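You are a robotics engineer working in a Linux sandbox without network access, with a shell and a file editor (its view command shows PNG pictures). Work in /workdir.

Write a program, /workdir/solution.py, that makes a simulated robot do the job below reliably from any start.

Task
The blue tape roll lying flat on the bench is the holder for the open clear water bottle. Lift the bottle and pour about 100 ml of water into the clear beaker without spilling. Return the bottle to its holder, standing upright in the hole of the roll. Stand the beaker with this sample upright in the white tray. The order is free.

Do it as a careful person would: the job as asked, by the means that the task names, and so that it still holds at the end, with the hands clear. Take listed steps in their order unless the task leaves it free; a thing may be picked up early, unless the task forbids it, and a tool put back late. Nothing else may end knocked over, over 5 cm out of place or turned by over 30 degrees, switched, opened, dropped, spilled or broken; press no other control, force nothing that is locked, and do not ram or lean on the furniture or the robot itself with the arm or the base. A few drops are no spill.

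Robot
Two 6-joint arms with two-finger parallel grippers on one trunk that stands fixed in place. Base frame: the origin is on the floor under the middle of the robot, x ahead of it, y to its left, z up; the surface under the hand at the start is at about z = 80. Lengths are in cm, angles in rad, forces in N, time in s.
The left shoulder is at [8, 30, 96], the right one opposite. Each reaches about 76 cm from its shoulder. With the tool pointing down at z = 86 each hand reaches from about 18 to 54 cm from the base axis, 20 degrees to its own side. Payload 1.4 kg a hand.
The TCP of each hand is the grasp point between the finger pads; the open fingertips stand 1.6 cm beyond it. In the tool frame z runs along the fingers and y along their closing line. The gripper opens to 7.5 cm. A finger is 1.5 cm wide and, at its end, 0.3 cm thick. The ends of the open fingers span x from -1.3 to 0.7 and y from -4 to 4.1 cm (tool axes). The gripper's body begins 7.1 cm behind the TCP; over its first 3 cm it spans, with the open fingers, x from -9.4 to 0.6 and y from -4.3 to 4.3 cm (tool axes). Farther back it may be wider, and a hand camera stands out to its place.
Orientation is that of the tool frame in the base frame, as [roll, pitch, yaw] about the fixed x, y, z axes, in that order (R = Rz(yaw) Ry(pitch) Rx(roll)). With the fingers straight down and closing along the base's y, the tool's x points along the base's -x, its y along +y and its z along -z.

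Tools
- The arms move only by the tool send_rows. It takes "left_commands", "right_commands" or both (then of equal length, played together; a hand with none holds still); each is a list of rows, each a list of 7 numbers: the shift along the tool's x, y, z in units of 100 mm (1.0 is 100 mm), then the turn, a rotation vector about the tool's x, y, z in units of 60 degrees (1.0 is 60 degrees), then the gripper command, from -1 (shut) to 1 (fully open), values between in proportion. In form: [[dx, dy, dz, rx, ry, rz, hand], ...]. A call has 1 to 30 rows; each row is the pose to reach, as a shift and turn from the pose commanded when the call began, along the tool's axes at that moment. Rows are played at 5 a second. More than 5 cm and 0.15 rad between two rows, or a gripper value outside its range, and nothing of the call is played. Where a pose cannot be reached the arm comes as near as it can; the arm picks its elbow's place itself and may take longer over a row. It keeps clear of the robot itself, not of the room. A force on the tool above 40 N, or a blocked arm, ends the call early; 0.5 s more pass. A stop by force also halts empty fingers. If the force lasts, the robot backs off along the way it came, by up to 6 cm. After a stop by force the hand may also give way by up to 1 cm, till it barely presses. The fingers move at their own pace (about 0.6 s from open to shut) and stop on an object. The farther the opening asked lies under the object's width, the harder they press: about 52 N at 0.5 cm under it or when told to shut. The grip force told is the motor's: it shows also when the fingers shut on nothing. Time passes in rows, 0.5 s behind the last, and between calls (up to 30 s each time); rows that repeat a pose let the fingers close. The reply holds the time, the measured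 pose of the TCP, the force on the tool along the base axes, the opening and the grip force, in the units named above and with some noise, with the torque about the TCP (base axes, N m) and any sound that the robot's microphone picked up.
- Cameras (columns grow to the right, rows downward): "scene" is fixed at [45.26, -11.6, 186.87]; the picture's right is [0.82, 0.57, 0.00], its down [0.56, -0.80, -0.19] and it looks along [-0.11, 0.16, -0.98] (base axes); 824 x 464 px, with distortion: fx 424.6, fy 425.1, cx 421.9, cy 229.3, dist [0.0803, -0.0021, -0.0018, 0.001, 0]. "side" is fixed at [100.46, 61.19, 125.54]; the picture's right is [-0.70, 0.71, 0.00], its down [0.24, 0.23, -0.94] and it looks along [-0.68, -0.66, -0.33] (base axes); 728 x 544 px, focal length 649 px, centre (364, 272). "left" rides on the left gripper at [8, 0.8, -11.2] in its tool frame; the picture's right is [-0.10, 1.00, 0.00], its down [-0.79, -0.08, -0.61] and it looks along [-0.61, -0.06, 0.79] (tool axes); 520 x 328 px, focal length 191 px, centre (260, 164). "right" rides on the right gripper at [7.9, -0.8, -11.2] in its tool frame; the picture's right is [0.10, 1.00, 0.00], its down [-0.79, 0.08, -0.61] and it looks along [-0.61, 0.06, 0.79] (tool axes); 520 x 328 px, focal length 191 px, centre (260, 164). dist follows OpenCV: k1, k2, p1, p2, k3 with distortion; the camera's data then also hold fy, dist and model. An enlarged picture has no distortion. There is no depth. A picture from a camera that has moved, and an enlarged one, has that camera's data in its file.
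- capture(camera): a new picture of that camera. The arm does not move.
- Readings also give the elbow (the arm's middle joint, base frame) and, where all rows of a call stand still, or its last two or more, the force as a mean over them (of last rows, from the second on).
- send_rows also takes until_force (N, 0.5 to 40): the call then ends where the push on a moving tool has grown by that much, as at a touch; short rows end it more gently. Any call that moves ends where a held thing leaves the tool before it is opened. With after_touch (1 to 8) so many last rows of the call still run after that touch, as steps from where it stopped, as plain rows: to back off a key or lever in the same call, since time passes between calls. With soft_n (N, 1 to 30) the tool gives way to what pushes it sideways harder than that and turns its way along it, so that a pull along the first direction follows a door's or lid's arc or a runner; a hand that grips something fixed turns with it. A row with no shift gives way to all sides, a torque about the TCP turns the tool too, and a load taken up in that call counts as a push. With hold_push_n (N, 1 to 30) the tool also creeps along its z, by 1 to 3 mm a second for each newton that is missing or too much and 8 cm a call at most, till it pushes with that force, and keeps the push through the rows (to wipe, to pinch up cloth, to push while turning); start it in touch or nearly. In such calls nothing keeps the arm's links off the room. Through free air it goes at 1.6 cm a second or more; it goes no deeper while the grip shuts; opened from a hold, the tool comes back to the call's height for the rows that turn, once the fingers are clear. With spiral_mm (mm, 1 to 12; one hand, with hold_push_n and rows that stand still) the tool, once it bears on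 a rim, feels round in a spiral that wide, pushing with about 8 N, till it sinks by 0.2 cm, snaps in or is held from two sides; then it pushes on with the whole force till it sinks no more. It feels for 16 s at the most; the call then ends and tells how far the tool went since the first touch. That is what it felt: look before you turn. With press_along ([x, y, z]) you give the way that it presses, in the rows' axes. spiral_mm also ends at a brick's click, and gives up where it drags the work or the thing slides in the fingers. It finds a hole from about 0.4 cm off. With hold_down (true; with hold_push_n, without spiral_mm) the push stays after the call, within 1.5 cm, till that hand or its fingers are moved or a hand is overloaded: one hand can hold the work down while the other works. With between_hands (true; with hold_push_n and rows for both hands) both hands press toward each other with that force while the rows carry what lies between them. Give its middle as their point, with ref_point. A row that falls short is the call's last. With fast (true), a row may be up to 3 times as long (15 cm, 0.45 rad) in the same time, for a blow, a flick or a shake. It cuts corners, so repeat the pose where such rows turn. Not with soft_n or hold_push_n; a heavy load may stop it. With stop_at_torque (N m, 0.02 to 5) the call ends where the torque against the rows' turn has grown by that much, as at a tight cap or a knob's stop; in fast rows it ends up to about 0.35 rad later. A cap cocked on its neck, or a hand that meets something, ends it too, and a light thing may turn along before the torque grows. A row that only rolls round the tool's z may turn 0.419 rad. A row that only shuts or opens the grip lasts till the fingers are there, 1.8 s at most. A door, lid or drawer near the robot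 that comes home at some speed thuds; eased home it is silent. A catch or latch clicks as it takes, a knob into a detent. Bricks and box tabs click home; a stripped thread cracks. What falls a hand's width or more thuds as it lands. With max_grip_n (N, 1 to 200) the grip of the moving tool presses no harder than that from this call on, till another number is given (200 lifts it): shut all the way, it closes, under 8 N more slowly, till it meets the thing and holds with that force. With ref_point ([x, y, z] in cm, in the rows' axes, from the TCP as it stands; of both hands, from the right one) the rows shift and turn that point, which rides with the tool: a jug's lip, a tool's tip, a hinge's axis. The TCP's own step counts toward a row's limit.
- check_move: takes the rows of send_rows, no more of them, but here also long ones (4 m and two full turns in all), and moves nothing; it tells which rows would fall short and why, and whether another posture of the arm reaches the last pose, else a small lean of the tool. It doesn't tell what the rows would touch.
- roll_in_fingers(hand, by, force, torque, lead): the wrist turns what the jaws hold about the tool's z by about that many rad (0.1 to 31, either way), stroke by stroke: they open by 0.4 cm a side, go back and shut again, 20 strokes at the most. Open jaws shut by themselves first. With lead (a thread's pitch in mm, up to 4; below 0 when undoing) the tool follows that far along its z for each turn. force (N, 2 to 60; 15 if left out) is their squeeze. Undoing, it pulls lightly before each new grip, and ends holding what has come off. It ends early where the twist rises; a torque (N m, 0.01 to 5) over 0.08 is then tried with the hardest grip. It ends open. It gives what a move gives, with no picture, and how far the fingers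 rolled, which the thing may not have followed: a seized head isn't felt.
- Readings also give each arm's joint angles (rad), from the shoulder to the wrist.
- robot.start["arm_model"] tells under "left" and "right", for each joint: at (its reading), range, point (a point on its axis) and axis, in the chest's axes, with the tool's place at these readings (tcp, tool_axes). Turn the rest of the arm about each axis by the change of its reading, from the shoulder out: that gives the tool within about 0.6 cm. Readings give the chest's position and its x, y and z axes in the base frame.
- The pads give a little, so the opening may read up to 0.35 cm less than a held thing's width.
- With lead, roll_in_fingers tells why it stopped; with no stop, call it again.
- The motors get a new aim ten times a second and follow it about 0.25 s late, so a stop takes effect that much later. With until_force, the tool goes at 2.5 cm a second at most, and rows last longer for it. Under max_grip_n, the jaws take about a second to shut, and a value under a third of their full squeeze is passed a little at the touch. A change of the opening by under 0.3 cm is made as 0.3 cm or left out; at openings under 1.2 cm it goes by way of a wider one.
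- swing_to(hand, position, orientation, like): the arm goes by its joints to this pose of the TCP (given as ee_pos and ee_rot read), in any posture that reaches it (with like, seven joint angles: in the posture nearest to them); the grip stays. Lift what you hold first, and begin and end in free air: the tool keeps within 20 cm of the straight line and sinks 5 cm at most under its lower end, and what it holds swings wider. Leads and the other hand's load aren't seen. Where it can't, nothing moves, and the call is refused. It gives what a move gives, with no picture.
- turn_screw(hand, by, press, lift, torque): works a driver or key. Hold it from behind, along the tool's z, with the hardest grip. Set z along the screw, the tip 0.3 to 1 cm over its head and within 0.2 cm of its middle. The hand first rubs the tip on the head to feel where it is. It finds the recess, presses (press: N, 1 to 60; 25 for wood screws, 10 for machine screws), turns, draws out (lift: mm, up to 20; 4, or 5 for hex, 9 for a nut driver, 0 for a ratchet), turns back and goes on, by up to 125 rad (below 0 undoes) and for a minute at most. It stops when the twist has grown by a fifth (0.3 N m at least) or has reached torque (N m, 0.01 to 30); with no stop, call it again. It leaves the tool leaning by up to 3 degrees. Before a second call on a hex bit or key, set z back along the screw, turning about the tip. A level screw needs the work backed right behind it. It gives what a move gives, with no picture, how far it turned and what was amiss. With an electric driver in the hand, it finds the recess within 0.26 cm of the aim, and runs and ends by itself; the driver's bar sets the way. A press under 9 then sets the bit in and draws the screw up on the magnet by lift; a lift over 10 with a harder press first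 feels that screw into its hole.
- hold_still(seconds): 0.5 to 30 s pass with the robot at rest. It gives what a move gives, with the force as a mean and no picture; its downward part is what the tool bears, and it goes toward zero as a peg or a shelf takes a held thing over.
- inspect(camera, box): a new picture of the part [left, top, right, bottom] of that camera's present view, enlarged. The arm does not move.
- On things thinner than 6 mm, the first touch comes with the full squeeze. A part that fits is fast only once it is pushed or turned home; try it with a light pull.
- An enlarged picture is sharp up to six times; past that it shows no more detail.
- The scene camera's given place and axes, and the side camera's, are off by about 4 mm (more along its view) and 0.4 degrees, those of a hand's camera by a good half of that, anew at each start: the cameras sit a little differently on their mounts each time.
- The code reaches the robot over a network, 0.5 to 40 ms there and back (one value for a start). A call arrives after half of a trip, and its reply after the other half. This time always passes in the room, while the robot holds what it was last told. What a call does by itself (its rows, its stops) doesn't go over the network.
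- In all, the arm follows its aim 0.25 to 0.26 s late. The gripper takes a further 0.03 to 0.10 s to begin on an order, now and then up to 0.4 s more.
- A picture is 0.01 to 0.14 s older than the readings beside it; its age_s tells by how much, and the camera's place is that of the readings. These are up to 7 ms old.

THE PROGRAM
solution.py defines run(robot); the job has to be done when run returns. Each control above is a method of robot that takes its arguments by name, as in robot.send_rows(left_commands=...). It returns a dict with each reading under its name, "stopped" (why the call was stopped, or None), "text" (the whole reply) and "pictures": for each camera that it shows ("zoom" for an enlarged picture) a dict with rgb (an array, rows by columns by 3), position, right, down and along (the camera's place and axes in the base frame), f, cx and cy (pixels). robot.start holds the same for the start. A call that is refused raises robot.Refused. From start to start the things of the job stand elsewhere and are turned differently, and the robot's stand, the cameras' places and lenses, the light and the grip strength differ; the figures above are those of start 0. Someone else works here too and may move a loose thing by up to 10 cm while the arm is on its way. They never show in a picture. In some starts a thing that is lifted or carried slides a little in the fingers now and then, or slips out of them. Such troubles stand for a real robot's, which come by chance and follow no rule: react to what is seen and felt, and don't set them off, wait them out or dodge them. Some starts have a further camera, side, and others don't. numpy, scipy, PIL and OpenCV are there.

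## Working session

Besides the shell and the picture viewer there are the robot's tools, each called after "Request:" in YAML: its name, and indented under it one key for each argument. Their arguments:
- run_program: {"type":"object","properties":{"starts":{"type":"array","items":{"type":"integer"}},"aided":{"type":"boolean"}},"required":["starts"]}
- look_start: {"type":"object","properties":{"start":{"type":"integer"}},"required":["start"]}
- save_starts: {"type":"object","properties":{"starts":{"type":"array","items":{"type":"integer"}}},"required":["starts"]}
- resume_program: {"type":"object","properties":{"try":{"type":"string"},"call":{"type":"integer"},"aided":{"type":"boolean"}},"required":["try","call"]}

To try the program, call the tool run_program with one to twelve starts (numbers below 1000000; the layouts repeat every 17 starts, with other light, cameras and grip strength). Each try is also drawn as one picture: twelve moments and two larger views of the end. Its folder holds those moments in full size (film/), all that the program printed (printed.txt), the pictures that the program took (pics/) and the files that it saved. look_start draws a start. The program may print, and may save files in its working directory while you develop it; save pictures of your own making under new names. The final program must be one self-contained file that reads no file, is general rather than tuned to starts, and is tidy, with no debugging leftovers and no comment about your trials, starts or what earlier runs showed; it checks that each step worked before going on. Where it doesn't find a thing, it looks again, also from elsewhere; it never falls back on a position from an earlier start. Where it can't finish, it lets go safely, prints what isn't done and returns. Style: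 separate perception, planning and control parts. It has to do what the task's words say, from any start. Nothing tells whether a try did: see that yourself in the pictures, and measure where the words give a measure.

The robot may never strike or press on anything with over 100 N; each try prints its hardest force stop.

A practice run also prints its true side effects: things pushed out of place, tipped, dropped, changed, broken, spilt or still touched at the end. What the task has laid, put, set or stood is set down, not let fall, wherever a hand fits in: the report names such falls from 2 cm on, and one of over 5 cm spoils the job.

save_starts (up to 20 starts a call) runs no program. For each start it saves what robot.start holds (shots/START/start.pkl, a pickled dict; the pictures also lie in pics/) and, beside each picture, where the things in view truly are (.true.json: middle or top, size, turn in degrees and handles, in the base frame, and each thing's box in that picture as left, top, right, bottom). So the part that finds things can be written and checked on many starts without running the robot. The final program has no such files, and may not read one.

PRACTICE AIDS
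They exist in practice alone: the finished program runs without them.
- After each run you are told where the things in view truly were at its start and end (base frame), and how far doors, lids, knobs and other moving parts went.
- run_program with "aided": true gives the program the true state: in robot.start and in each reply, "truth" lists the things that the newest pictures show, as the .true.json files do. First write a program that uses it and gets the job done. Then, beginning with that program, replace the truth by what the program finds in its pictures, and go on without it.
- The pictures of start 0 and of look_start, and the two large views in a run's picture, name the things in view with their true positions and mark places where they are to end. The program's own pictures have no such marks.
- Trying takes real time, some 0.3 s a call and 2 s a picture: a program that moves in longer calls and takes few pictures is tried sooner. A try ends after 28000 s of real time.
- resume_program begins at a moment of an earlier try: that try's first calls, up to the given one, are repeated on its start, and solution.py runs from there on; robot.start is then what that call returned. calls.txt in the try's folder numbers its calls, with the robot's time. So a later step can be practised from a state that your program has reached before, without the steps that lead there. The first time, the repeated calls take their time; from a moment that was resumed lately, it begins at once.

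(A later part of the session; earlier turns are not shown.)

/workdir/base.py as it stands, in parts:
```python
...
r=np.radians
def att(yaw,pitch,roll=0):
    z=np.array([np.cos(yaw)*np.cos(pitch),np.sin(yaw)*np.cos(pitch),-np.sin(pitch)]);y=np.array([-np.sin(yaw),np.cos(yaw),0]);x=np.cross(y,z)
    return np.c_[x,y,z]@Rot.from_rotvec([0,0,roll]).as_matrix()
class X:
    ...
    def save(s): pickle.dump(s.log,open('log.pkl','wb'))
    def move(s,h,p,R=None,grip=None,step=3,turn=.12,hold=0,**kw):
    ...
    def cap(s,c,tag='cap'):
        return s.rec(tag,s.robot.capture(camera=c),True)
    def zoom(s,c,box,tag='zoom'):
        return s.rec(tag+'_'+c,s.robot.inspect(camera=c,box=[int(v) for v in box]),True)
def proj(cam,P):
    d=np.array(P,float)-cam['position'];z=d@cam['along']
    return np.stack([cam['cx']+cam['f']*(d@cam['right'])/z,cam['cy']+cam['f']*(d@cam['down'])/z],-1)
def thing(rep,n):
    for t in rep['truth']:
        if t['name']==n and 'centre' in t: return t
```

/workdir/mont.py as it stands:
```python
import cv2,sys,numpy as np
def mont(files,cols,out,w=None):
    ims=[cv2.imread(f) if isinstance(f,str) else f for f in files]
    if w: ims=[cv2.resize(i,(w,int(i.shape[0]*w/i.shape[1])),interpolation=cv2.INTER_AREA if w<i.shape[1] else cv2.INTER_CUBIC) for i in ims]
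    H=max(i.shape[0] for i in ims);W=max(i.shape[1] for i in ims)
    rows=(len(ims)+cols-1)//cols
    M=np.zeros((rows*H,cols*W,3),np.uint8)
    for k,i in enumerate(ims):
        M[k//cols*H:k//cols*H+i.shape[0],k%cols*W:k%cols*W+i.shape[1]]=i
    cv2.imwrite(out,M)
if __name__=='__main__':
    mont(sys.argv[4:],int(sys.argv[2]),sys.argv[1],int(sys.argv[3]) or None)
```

View /workdir/runs/002_start0/film.png

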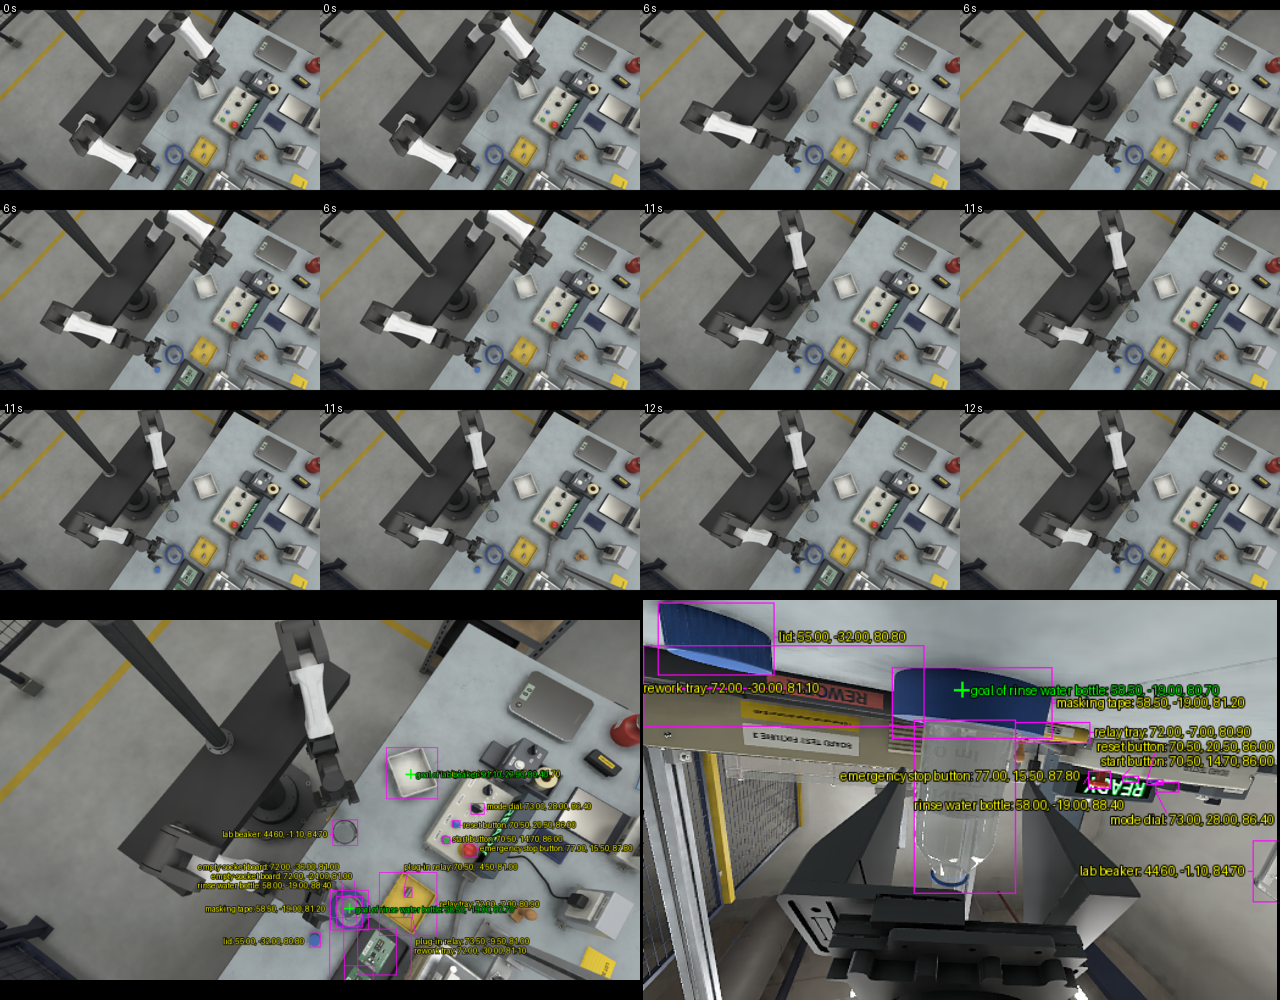

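```bash
cd /workdir; d=runs/002_start0; python3 mont.py v/a.png 2 824 $d/x005* $d/x006* $d/x009* $d/x010* $d/x012* $d/x013*; python3 - <<'E'
import pickle
L=pickle.load(open('/workdir/runs/002_start0/log.pkl','rb'))
for l in L:
    if 'zoom' in l['tag']: print(l['text'])
E
```

```text
1.64 times; it has an f, cx and cy of its own
2.34 times; it has an f, cx and cy of its own
5.22 times; it has an f, cx and cy of its own
5.13 times; it has an f, cx and cy of its own
```

View /workdir/v/a.png

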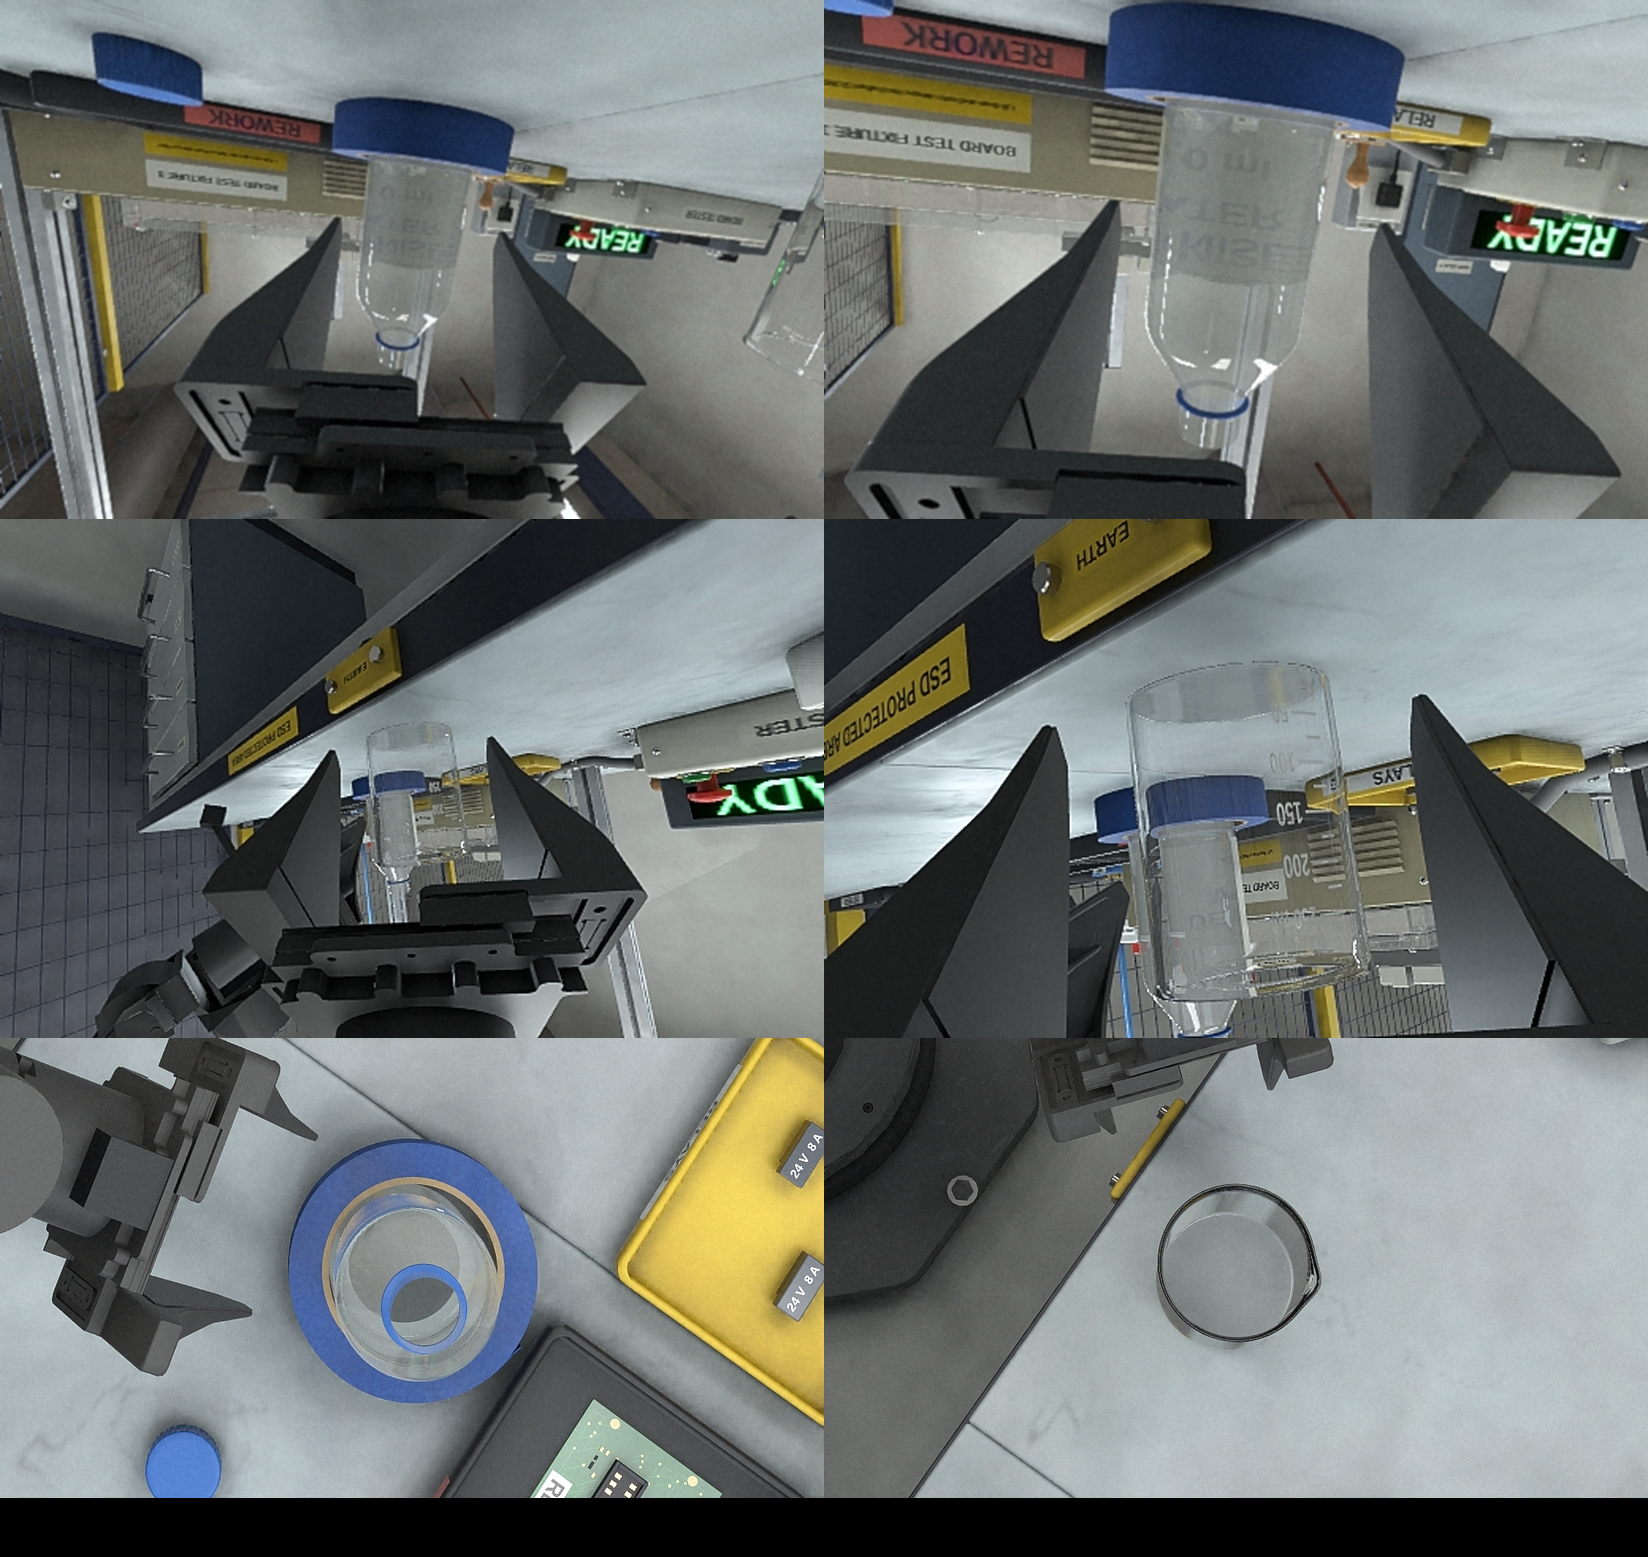

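```bash
cd /workdir; cat > e2.py <<'E'
def run(robot):
    x=X(robot);s=robot.start
    b=np.array(thing(s,'rinse water bottle')['centre']);k=np.array(thing(s,'lab beaker')['centre']);t=np.array(thing(s,'weighing tray')['centre'])
    x.move('right',[35,-36,100],att(0,r(70)));x.move('left',[35,40,100],att(0,r(70)))
    for c in ('side','scene'):
        cam=x.cap(c)['pictures'][c]
        for P,h in ((b,10),(b+[0,0,6],5),(k,7),(t,10)):
            p=proj(cam,P);w=h*cam['f']/((P-cam['position'])@cam['along'])
            x.zoom(c,[p[0]-w,p[1]-w,p[0]+w,p[1]+w])
    x.save()
E
cat base.py e2.py > solution.py
```

```text
(no output)
```

Request:
run_program:
  starts: [8,5]
  aided: true

```text
start 8: the program ran to its end; ended at 4 s after 12 calls; force stops 0; side effects: none; picture: runs/003_start8/film.png
truly, at the start (base frame, cm): rinse water bottle middle [43.0, -14.0, 88.4], turned 90.0 degrees; lab beaker middle [41.3, 8.0, 84.7], turned -144.0 degrees; masking tape middle [43.5, -14.0, 81.2], turned 90.0 degrees; weighing tray top [43.9, 21.1, 80.4], turned 0.0 degrees; lid middle [40.0, -27.0, 80.8], turned 90.0 degrees; weighing tray middle [43.9, 21.1, 81.7], turned 0.0 degrees; reset button middle [55.5, 25.5, 86.0], slid to -0.0 (shut 0.0, open 0.4); mode dial middle [58.0, 33.0, 86.4], turned to 0.0 degrees (shut 0.0, open 120.0); start button middle [55.5, 19.7, 86.0], slid to -0.0 (shut 0.0, open 0.4); empty-socket board middle [57.0, -31.0, 81.0], turned 88.0 degrees; rework tray middle [57.0, -25.0, 81.1], turned 90.0 degrees; tester power switch middle [58.0, 39.8, 86.4], turned to 60.0 degrees (shut 0.0, open 60.0); empty-socket board middle [57.0, -19.0, 81.0], turned 90.0 degrees; emergency stop button middle [62.0, 20.5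, 87.8], slid to 0.0 (shut 0.0, open 0.8); print button middle [60.8, 50.7, 89.0], slid to -0.0 (shut 0.0, open 0.4); pass tray middle [57.0, -54.0, 81.1], turned 90.0 degrees
truly, at the end (base frame, cm): rinse water bottle middle [43.0, -14.0, 88.4], turned 90.0 degrees; lab beaker middle [41.3, 8.0, 84.7], turned -144.0 degrees; masking tape middle [43.5, -14.0, 81.2], turned 90.0 degrees; weighing tray top [43.9, 21.1, 80.4], turned 0.0 degrees; lid middle [40.0, -27.0, 80.8], turned 90.0 degrees; tester power switch middle [58.0, 39.8, 86.4], turned to 60.0 degrees (shut 0.0, open 60.0); mode dial middle [58.0, 33.0, 86.4], turned to 0.0 degrees (shut 0.0, open 120.0); weighing tray middle [43.9, 21.1, 81.7], turned 0.0 degrees; reset button middle [55.5, 25.5, 86.0], slid to -0.0 (shut 0.0, open 0.4); empty-socket board middle [57.0, -31.0, 81.0], turned 88.0 degrees; print button middle [60.8, 50.7, 89.0], slid to -0.0 (shut 0.0, open 0.4); start button middle [55.5, 19.7, 86.0], slid to -0.0 (shut 0.0, open 0.4); rework tray middle [57.0, -25.0, 81.1], turned 90.0 degrees; printer switch middle [61.6, 56.5, 89.5], turned to 60.0 degrees (shut 0.0, open 60.0); empty-socket board middle [57.0, -19.0, 81.0], turned 90.0 degrees; pass tray middle [57.0, -54.0, 81.1], turned 90.0 degrees
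truly, parts that move: reset button slides from 0 (shut) to 4 (open) mm: -0 at the start, -0 to -0 on the way, -0 at the end; mode dial turns from 0 (shut) to 120 (open) degrees: 0 at the start, 0 to 0 on the way, 0 at the end; start button slides from 0 (shut) to 4 (open) mm: -0 at the start, -0 to -0 on the way, -0 at the end; tester power switch turns from 0 (shut) to 60 (open) degrees: 60 at the start, 60 to 60 on the way, 60 at the end; emergency stop button slides from 0 (shut) to 8 (open) mm: 0 at the start, 0 to 0 on the way, 0 at the end; print button slides from 0 (shut) to 4 (open) mm: -0 at the start, -0 to -0 on the way, -0 at the end; printer switch turns from 0 (shut) to 60 (open) degrees: 60 at the start, 60 to 60 on the way, 60 at the end
right cmd [ 35. -36. 100.] err [ 0.23 -0.02  0.1 ] [-0.41  0.12 -0.35] F [5.2, -0.5, 2.1] open 7.5 0.1 stop None t 1.6 pics [] 2.36
left cmd [ 35.  40. 100.] err [-0.11 -0.4  -0.52] [0.08 1.09 0.35] F [2.6, 0.5, -0.4] open 7.5 0.2 stop None t 3.3 pics [] 2.18

start 5: the program crashed; ended at 3 s after 7 calls; force stops 0; side effects: none; picture: runs/003_start5/film.png
truly, at the start (base frame, cm): rinse water bottle middle [58.0, -19.0, 88.4], turned 90.0 degrees; lab beaker middle [52.2, -4.9, 84.7], turned 83.0 degrees; masking tape middle [58.5, -19.0, 81.2], turned 90.0 degrees; weighing tray top [50.3, 19.3, 80.4], turned 45.0 degrees; weighing tray middle [50.3, 19.3, 81.7], turned 45.0 degrees; lid middle [55.0, -32.0, 80.8], turned 90.0 degrees; reset button middle [70.5, 20.5, 86.0], slid to -0.0 (shut 0.0, open 0.4); rework tray middle [72.0, -30.0, 81.1], turned 90.0 degrees; mode dial middle [73.0, 28.0, 86.4], turned to 0.0 degrees (shut 0.0, open 120.0); empty-socket board middle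 [72.0, -24.0, 81.0], turned 90.0 degrees; tester power switch middle [73.0, 34.8, 86.4], turned to 60.0 degrees (shut 0.0, open 60.0); empty-socket board middle [72.0, -36.0, 81.0], turned 88.0 degrees; start button middle [70.5, 14.7, 86.0], slid to -0.0 (shut 0.0, open 0.4); print button middle [75.8, 45.7, 89.0], slid to -0.0 (shut 0.0, open 0.4); emergency stop button middle [77.0, 15.5, 87.8], slid to 0.0 (shut 0.0, open 0.8); plug-in relay middle [73.5, -9.5, 81.0], turned 90.0 degrees
truly, at the end (base frame, cm): rinse water bottle middle [58.0, -19.0, 88.4], turned 90.0 degrees; lab beaker middle [52.2, -4.9, 84.7], turned 83.0 degrees; masking tape middle [58.5, -19.0, 81.2], turned 90.0 degrees; weighing tray top [50.3, 19.3, 80.4], turned 45.0 degrees; lid middle [55.0, -32.0, 80.8], turned 90.0 degrees; weighing tray middle [50.3, 19.3, 81.7], turned 45.0 degrees; tester power switch middle [73.0, 34.8, 86.4], turned to 60.0 degrees (shut 0.0, open 60.0); empty-socket board middle [72.0, -36.0, 81.0], turned 88.0 degrees; mode dial middle [73.0, 28.0, 86.4], turned to 0.0 degrees (shut 0.0, open 120.0); rework tray middle [72.0, -30.0, 81.1], turned 90.0 degrees; print button middle [75.8, 45.7, 89.0], slid to -0.0 (shut 0.0, open 0.4); reset button middle [70.5, 20.5, 86.0], slid to -0.0 (shut 0.0, open 0.4); empty-socket board middle [72.0, -24.0, 81.0], turned 90.0 degrees; printer switch middle [76.6, 51.5, 89.5], turned to 60.0 degrees (shut 0.0, open 60.0)
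truly, parts that move: reset button slides from 0 (shut) to 4 (open) mm: -0 at the start, -0 to -0 on the way, -0 at the end; mode dial turns from 0 (shut) to 120 (open) degrees: 0 at the start, 0 to 0 on the way, 0 at the end; tester power switch turns from 0 (shut) to 60 (open) degrees: 60 at the start, 60 to 60 on the way, 60 at the end; start button slides from 0 (shut) to 4 (open) mm: -0 at the start, -0 to -0 on the way, -0 at the end; print button slides from 0 (shut) to 4 (open) mm: -0 at the start, -0 to -0 on the way, -0 at the end; emergency stop button slides from 0 (shut) to 8 (open) mm: 0 at the start, 0 to 0 on the way, 0 at the end; printer switch turns from 0 (shut) to 60 (open) degrees: 60 at the start, 60 to 60 on the way, 60 at the end
right cmd [ 35. -36. 100.] err [ 0.32 -0.01  0.06] [-0.19 -0.4  -0.04] F [4.1, -0.2, 2.2] open 7.5 0.0 stop None t 1.6 pics [] 2.3
left cmd [ 35.  40. 100.] err [ 0.27  0.14 -0.16] [ 0.46 -0.11  0.08] F [5.7, 1.3, 2.9] open 7.5 0.2 stop None t 3.3 pics [] 1.85
Traceback (most recent call last):
  File "solution.py", line 58, in run
    x.zoom(c,[p[0]-w,p[1]-w,p[0]+w,p[1]+w])
    ~~~~~~^^^^^^^^^^^^^^^^^^^^^^^^^^^^^^^^^
  File "solution.py", line 43, in zoom
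    return s.rec(tag+'_'+c,s.robot.inspect(camera=c,box=[int(v) for v in box]),True)
                           ~~~~~~~~~~~~~~~^^^^^^^^^^^^^^^^^^^^^^^^^^^^^^^^^^^^
Refused: 573 is not a number from 0 to 544
```

```bash
cd /workdir; d=runs/003_start8; python3 mont.py v/a.png 2 824 $d/x004* $d/x005* $d/x006* $d/x011* $d/x012* $d/x009*
```

```text
(no output)
```

View /workdir/v/a.png

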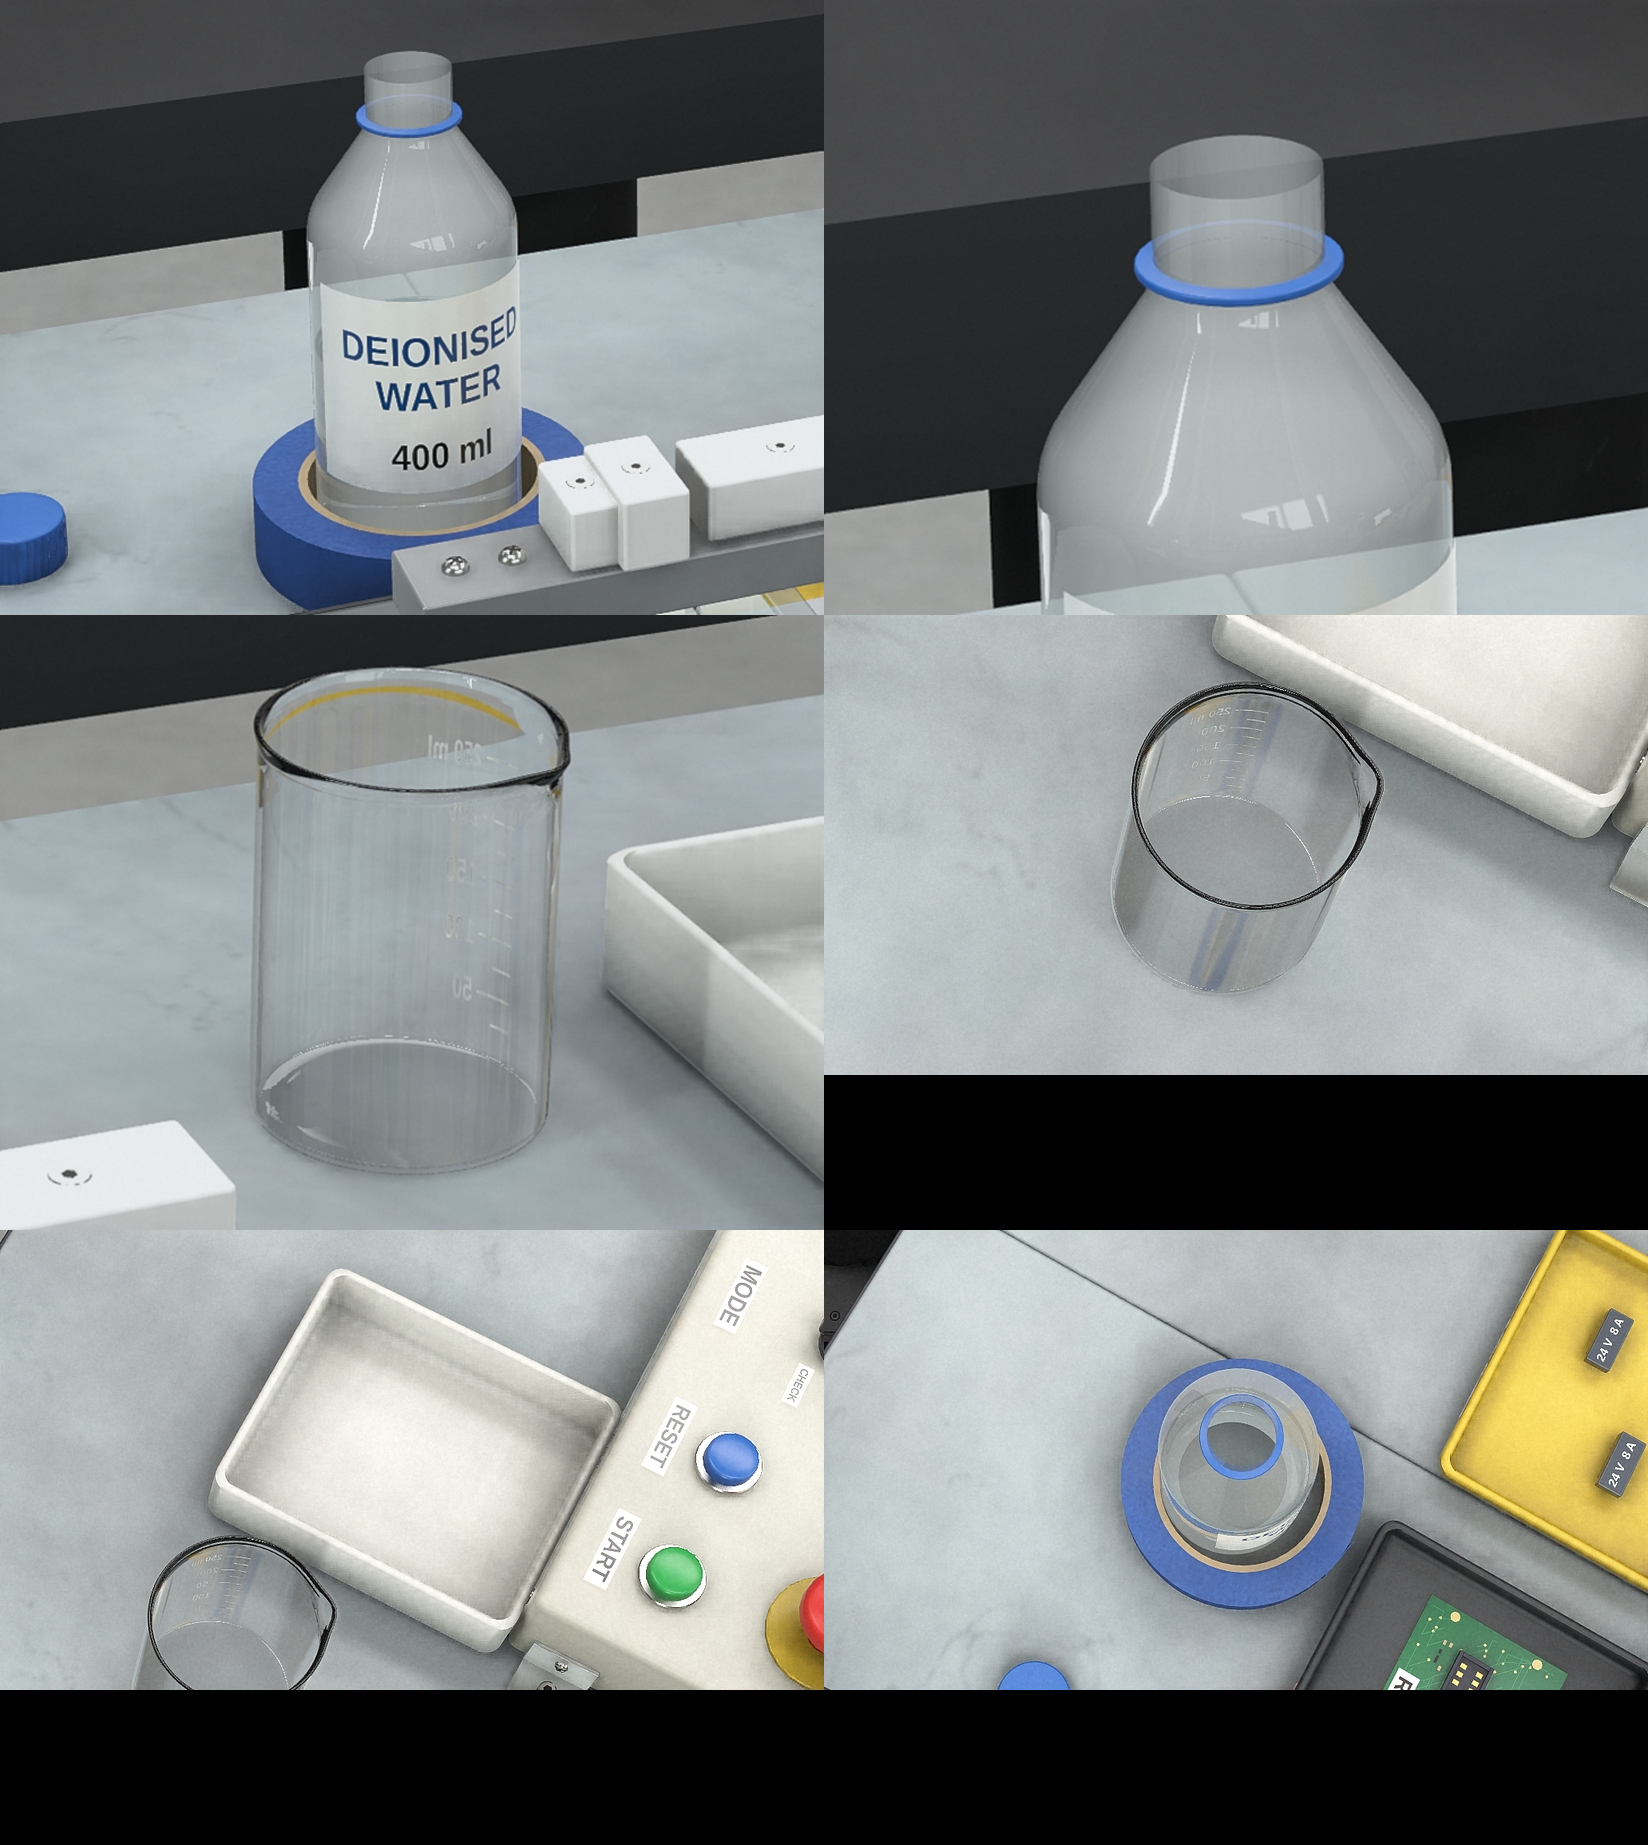

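```bash
cd /workdir; cat > tools.py <<'E'
import pickle,cv2,numpy as np,os
def load(d):
    L=pickle.load(open(d+'/log.pkl','rb'))
    for l in L:
        for c,p in l.get('pictures',{}).items():
            p['path']=d+'/'+p['file']
    return L
def pic(l):
    p=dict(list(l['pictures'].values())[0]);p['rgb']=cv2.imread(p['path'])[:,:,::-1].copy();return p
def proj(cam,P):
    d=np.array(P,float)-cam['position'];z=d@cam['along']
    return np.stack([cam['cx']+cam['f']*(d@cam['right'])/z,cam['cy']+cam['f']*(d@cam['down'])/z],-1)
def rect(cam,o,u,v,ur,vr,s,grid=True):
    U,V=np.meshgrid(np.arange(ur[0],ur[1],1/s),np.arange(vr[1],vr[0],-1/s))
    q=proj(cam,np.array(o)+U[...,None]*u+V[...,None]*v).astype(np.float32)
    im=cv2.remap(cam['rgb'][:,:,::-1],q[...,0],q[...,1],cv2.INTER_CUBIC).copy()
    if grid:
        for a in range(int(ur[0]),int(ur[1])+1):
            for b in range(int(vr[0]),int(vr[1])+1):
                cv2.circle(im,(int((a-ur[0])*s),int((vr[1]-b)*s)),2 if a and b%5 else 3,(0,0,255) if a and b%5 else (0,200,0),-1)
    return im
def vrect(cam,o,ur,vr,s,grid=True):
    d=np.array(o)-cam['position'];u=np.cross(d,[0,0,1]);u/=np.linalg.norm(u)
    return rect(cam,o,u,np.array([0,0,1.]),ur,vr,s,grid)
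E
python3 - <<'E'
from tools import *
from mont import mont
L=load('runs/003_start8')
a=vrect(pic(L[4]),[43,-14,80],(-7,7),(-3,19),40)
b=vrect(pic(L[6]),[41.3,8,80],(-5,5),(-3,12),56)
c=rect(pic(L[9]),[43.5,-14,82.5],np.array([1.,0,0]),np.array([0,1.,0]),(-7,7),(-7,7),40)
mont([a,b,c],3,'v/a.png')
E
```

```text
(no output)
```

View /workdir/v/a.png

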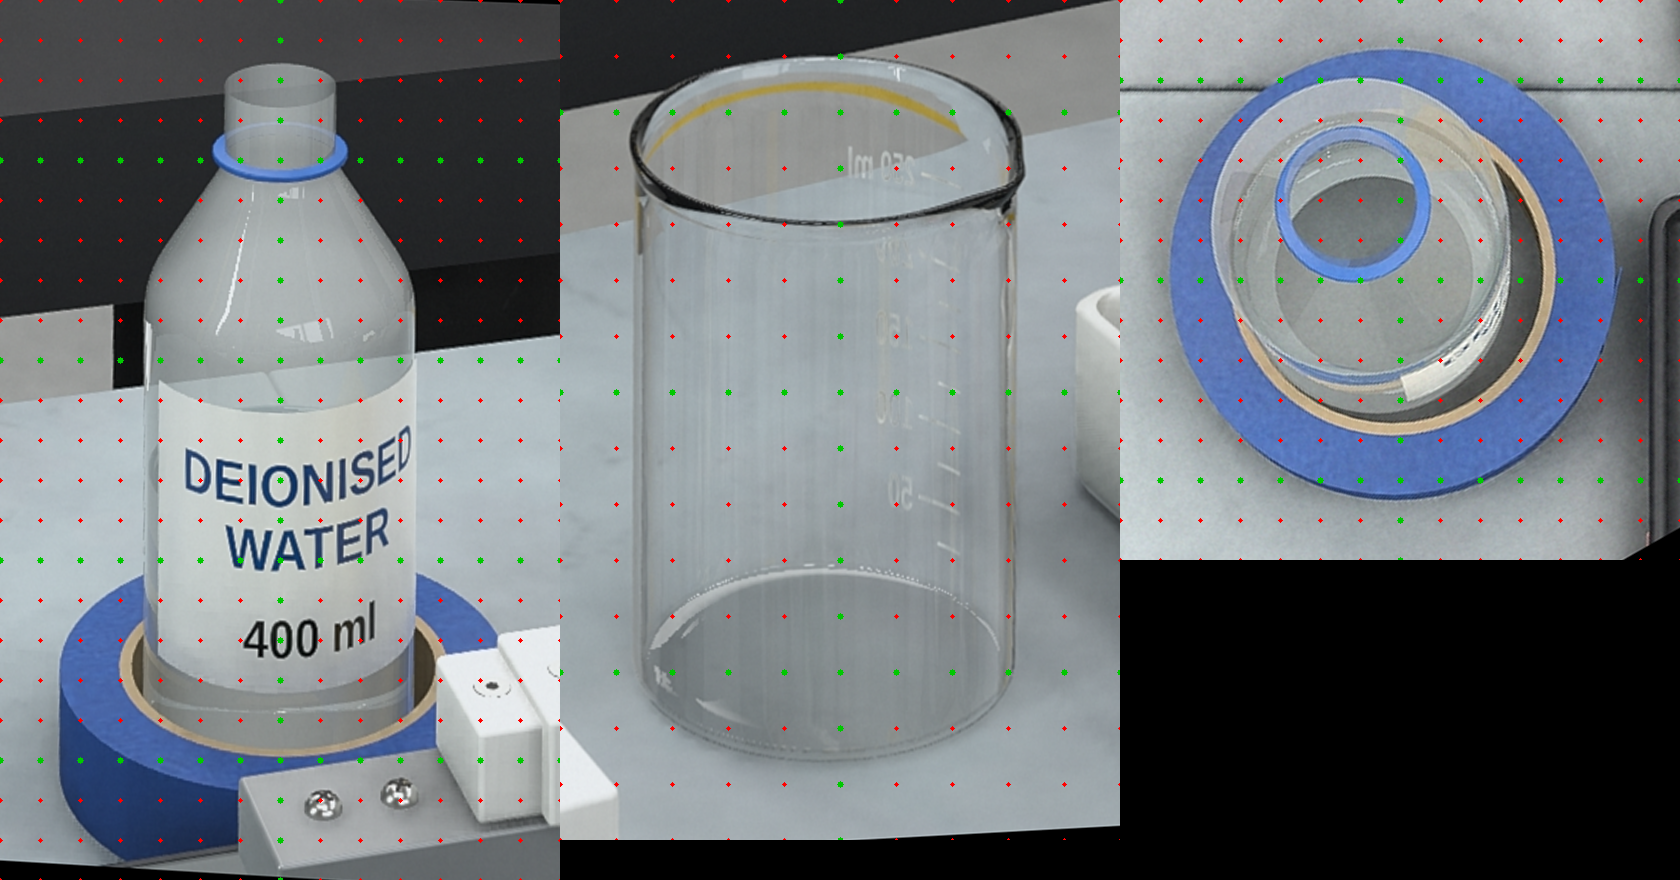

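```bash
cd /workdir; cat > fit0.py <<'E'
import numpy as np,cv2
from scipy.spatial.transform import Rotation as Rot
from scipy.ndimage import map_coordinates,gaussian_filter1d
UP=np.array([0,0,1.])
class View:
    def __init__(s,p):
        s.rgb=p['rgb'];s.pos=np.array(p['position'],float)
        s.R=Rot.from_matrix(np.c_[p['right'],p['down'],p['along']]).as_matrix()
        s.f=p['f'];s.c=np.array([p['cx'],p['cy']])-.5
    def moved(s,x):
        v=object.__new__(View);v.__dict__=dict(s.__dict__)
        v.pos=s.pos+x[:3];v.R=Rot.from_rotvec(x[3:6]).as_matrix()@s.R;return v
    def proj(s,P):
        q=(P-s.pos)@s.R
        return s.c+s.f*q[...,:2]/np.maximum(q[...,2:],1)
def blue(rgb):
    a=cv2.GaussianBlur(rgb.astype(np.float32),(0,0),.7)
    return (a[...,2]-.5*(a[...,0]+a[...,1]))/(a.sum(2)+40)
def sample(im,q):
    return map_coordinates(im,[q[...,1],q[...,0]],order=1,cval=np.nan)
def circle(c,r,a):
    return np.array(c)+r*np.c_[np.cos(a),np.sin(a),0*a],np.c_[-np.sin(a),np.cos(a),0*a]
def cyl(eye,c,r,h,n=24):
    d=eye[:2]-c[:2];a0=np.arctan2(d[1],d[0]);w=np.arccos(min(1,r/np.linalg.norm(d)))
    P1,T1=circle([c[0],c[1],80],r,a0+np.linspace(-w,w,n)*.95)
    P2,T2=circle([c[0],c[1],80+h],r,a0+np.pi+np.linspace(-1,1,n)*(np.pi-w)*.95)
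    z=80+h*np.linspace(.15,.85,6)
    P3=np.c_[np.full(6,c[0]+r*np.cos(a0+w)),np.full(6,c[1]+r*np.sin(a0+w)),z]
    P4=np.c_[np.full(6,c[0]+r*np.cos(a0-w)),np.full(6,c[1]+r*np.sin(a0-w)),z]
    return np.r_[P1,P2,P3,P4],np.r_[T1,T2,np.tile(UP,(6,1)),np.tile(-UP,(6,1))]
def normals(v,P,T):
    q=v.proj(P);t=v.proj(P+.01*T)-q;t/=np.linalg.norm(t,axis=1)[:,None]+1e-12
    return q,np.c_[-t[:,1],t[:,0]]
def search(im,q,n,w,kind,width=1.):
    s=np.arange(-w-4,w+4.01,.5)
    pr=sample(im,q[:,None]+s[None,:,None]*n[:,None]);ok=np.isfinite(pr).all(1);pr=np.nan_to_num(pr)
    if kind=='edge': sc=-gaussian_filter1d(pr,2*width,order=1)*5*width
    else: sc=-gaussian_filter1d(pr,2*width,order=2)*10*width**2
    i=np.argmax(sc[:,8:-8],1)+8;k=np.arange(len(q))
    a,b,c=sc[k,i-1],sc[k,i],sc[k,i+1]
    return s[i]+.5*np.clip(.5*(a-c)/np.minimum(a-2*b+c,-1e-9),-1,1),b*ok
def calib(p,roll,ring,lid,show=None):
    v0=View(p);B=blue(v0.rgb);x=np.zeros(6);k=v0.f/191
    def model(x):
        v=v0.moved(x)
        out=[(*normals(v,*cyl(v.pos,roll,5.6,2.5)),'edge',.08),(*normals(v,*circle([ring[0],ring[1],95.05],1.56,np.linspace(0,6.28,24,endpoint=False))),'ridge',.02)]
        if lid is not None: out.append((*normals(v,*cyl(v.pos,lid,1.7,1.6,12)),'edge',.08))
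        return out
    best=-1
    for rv in np.radians(np.mgrid[-8:8.1:1,-8:8.1:1,-6:6.1:3].reshape(3,-1).T):
        xx=np.r_[0,0,0,v0.R@rv];q,n,_,_=model(xx)[0]
        sc=np.nansum(np.clip(sample(B,q-3*k*n),0,.2)-np.clip(sample(B,q+3*k*n),0,.2))
        if sc>best:best=sc;x=xx
    sig=np.array([1.5,1.5,1.5,.1,.1,.1])
    for w in (12,12,8,6,4,3,2,2):
        M=model(x);D=[search(B,q,n,w*k,kind,max(1,k*.7)) for q,n,kind,_ in M]
        q0=np.concatenate([m[0] for m in M]);n=np.concatenate([m[1] for m in M]);d=np.concatenate([a for a,b in D]);ok=np.concatenate([b>m[3] for (a,b),m in zip(D,M)])
        J=np.stack([((np.concatenate([m[0] for m in model(x+1e-4*e)])-q0)*n).sum(1)/1e-4 for e in np.eye(6)],1)
        dx=np.zeros(6)
        for it in range(8):
            W=ok/(1+((d-J@dx)/(max(.5,w/4)*k))**2)/k**2
            H=J.T@(J*W[:,None])+np.diag(1/sig**2)
            dx=np.linalg.solve(H,J.T@(W*d)-x/sig**2)
        x=x+dx
    if show is not None:
        im=cv2.resize(v0.rgb[:,:,::-1],None,fx=2,fy=2,interpolation=cv2.INTER_CUBIC)
        for a,o in zip(np.concatenate([m[0] for m in model(x)]),ok): cv2.circle(im,tuple(np.round((a+.5)*2-.5).astype(int)),2,(0,255,0) if o else (0,0,255),-1)
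        show.append(im)
    return x,np.sqrt(np.diag(np.linalg.inv(H))),np.median(abs(d[ok])),ok.mean()
E
cat > e3.py <<'E'
def run(robot):
    x=X(robot);s=robot.start
    b=np.array(thing(s,'rinse water bottle')['centre'])
    x.move('right',[35,-34,100],att(0,r(70)))
    yaw=np.arctan2(b[1]+30,b[0]-6);u=np.array([np.cos(yaw),np.sin(yaw),0])
    g=np.array([b[0],b[1],88.5])
    x.move('right',g-9*u+[0,0,13],att(yaw,r(50)));x.cap('right')
    x.move('right',g-9*u+[0,0,7],att(yaw,r(35)));x.cap('right')
    R=att(yaw,r(24))
    x.move('right',g-9*u+[0,0,4],R);x.cap('right')
    x.move('right',g-9*u,R);x.cap('right')
    x.move('right',g-6*u,R);x.cap('right')
    x.move('right',g-9*u+[0,0,4],R);x.cap('right')
    x.move('right',g-9*u+[0,0,4],att(yaw,r(24),r(20)));x.cap('right')
    x.move('right',g-9*u+[0,0,4],R);x.cap('right')
    x.move('right',g-9*u+[0,0,4],att(yaw,r(24),r(-20)));x.cap('right')
    x.move('right',g-9*u+[0,0,4],R);x.cap('right')
    x.move('right',g-9*u+[0,0,4],att(yaw-r(15),r(24)));x.cap('right')
    x.move('right',g-9*u+[0,0,4],R);x.cap('right')
    x.move('right',g-9*u+[0,0,4],att(yaw+r(15),r(24)));x.cap('right')
    x.move('right',g-9*u+[0,0,4],R);x.cap('right')
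    x.save()
E
cat base.py e3.py > solution.py
```

```text
(no output)
```

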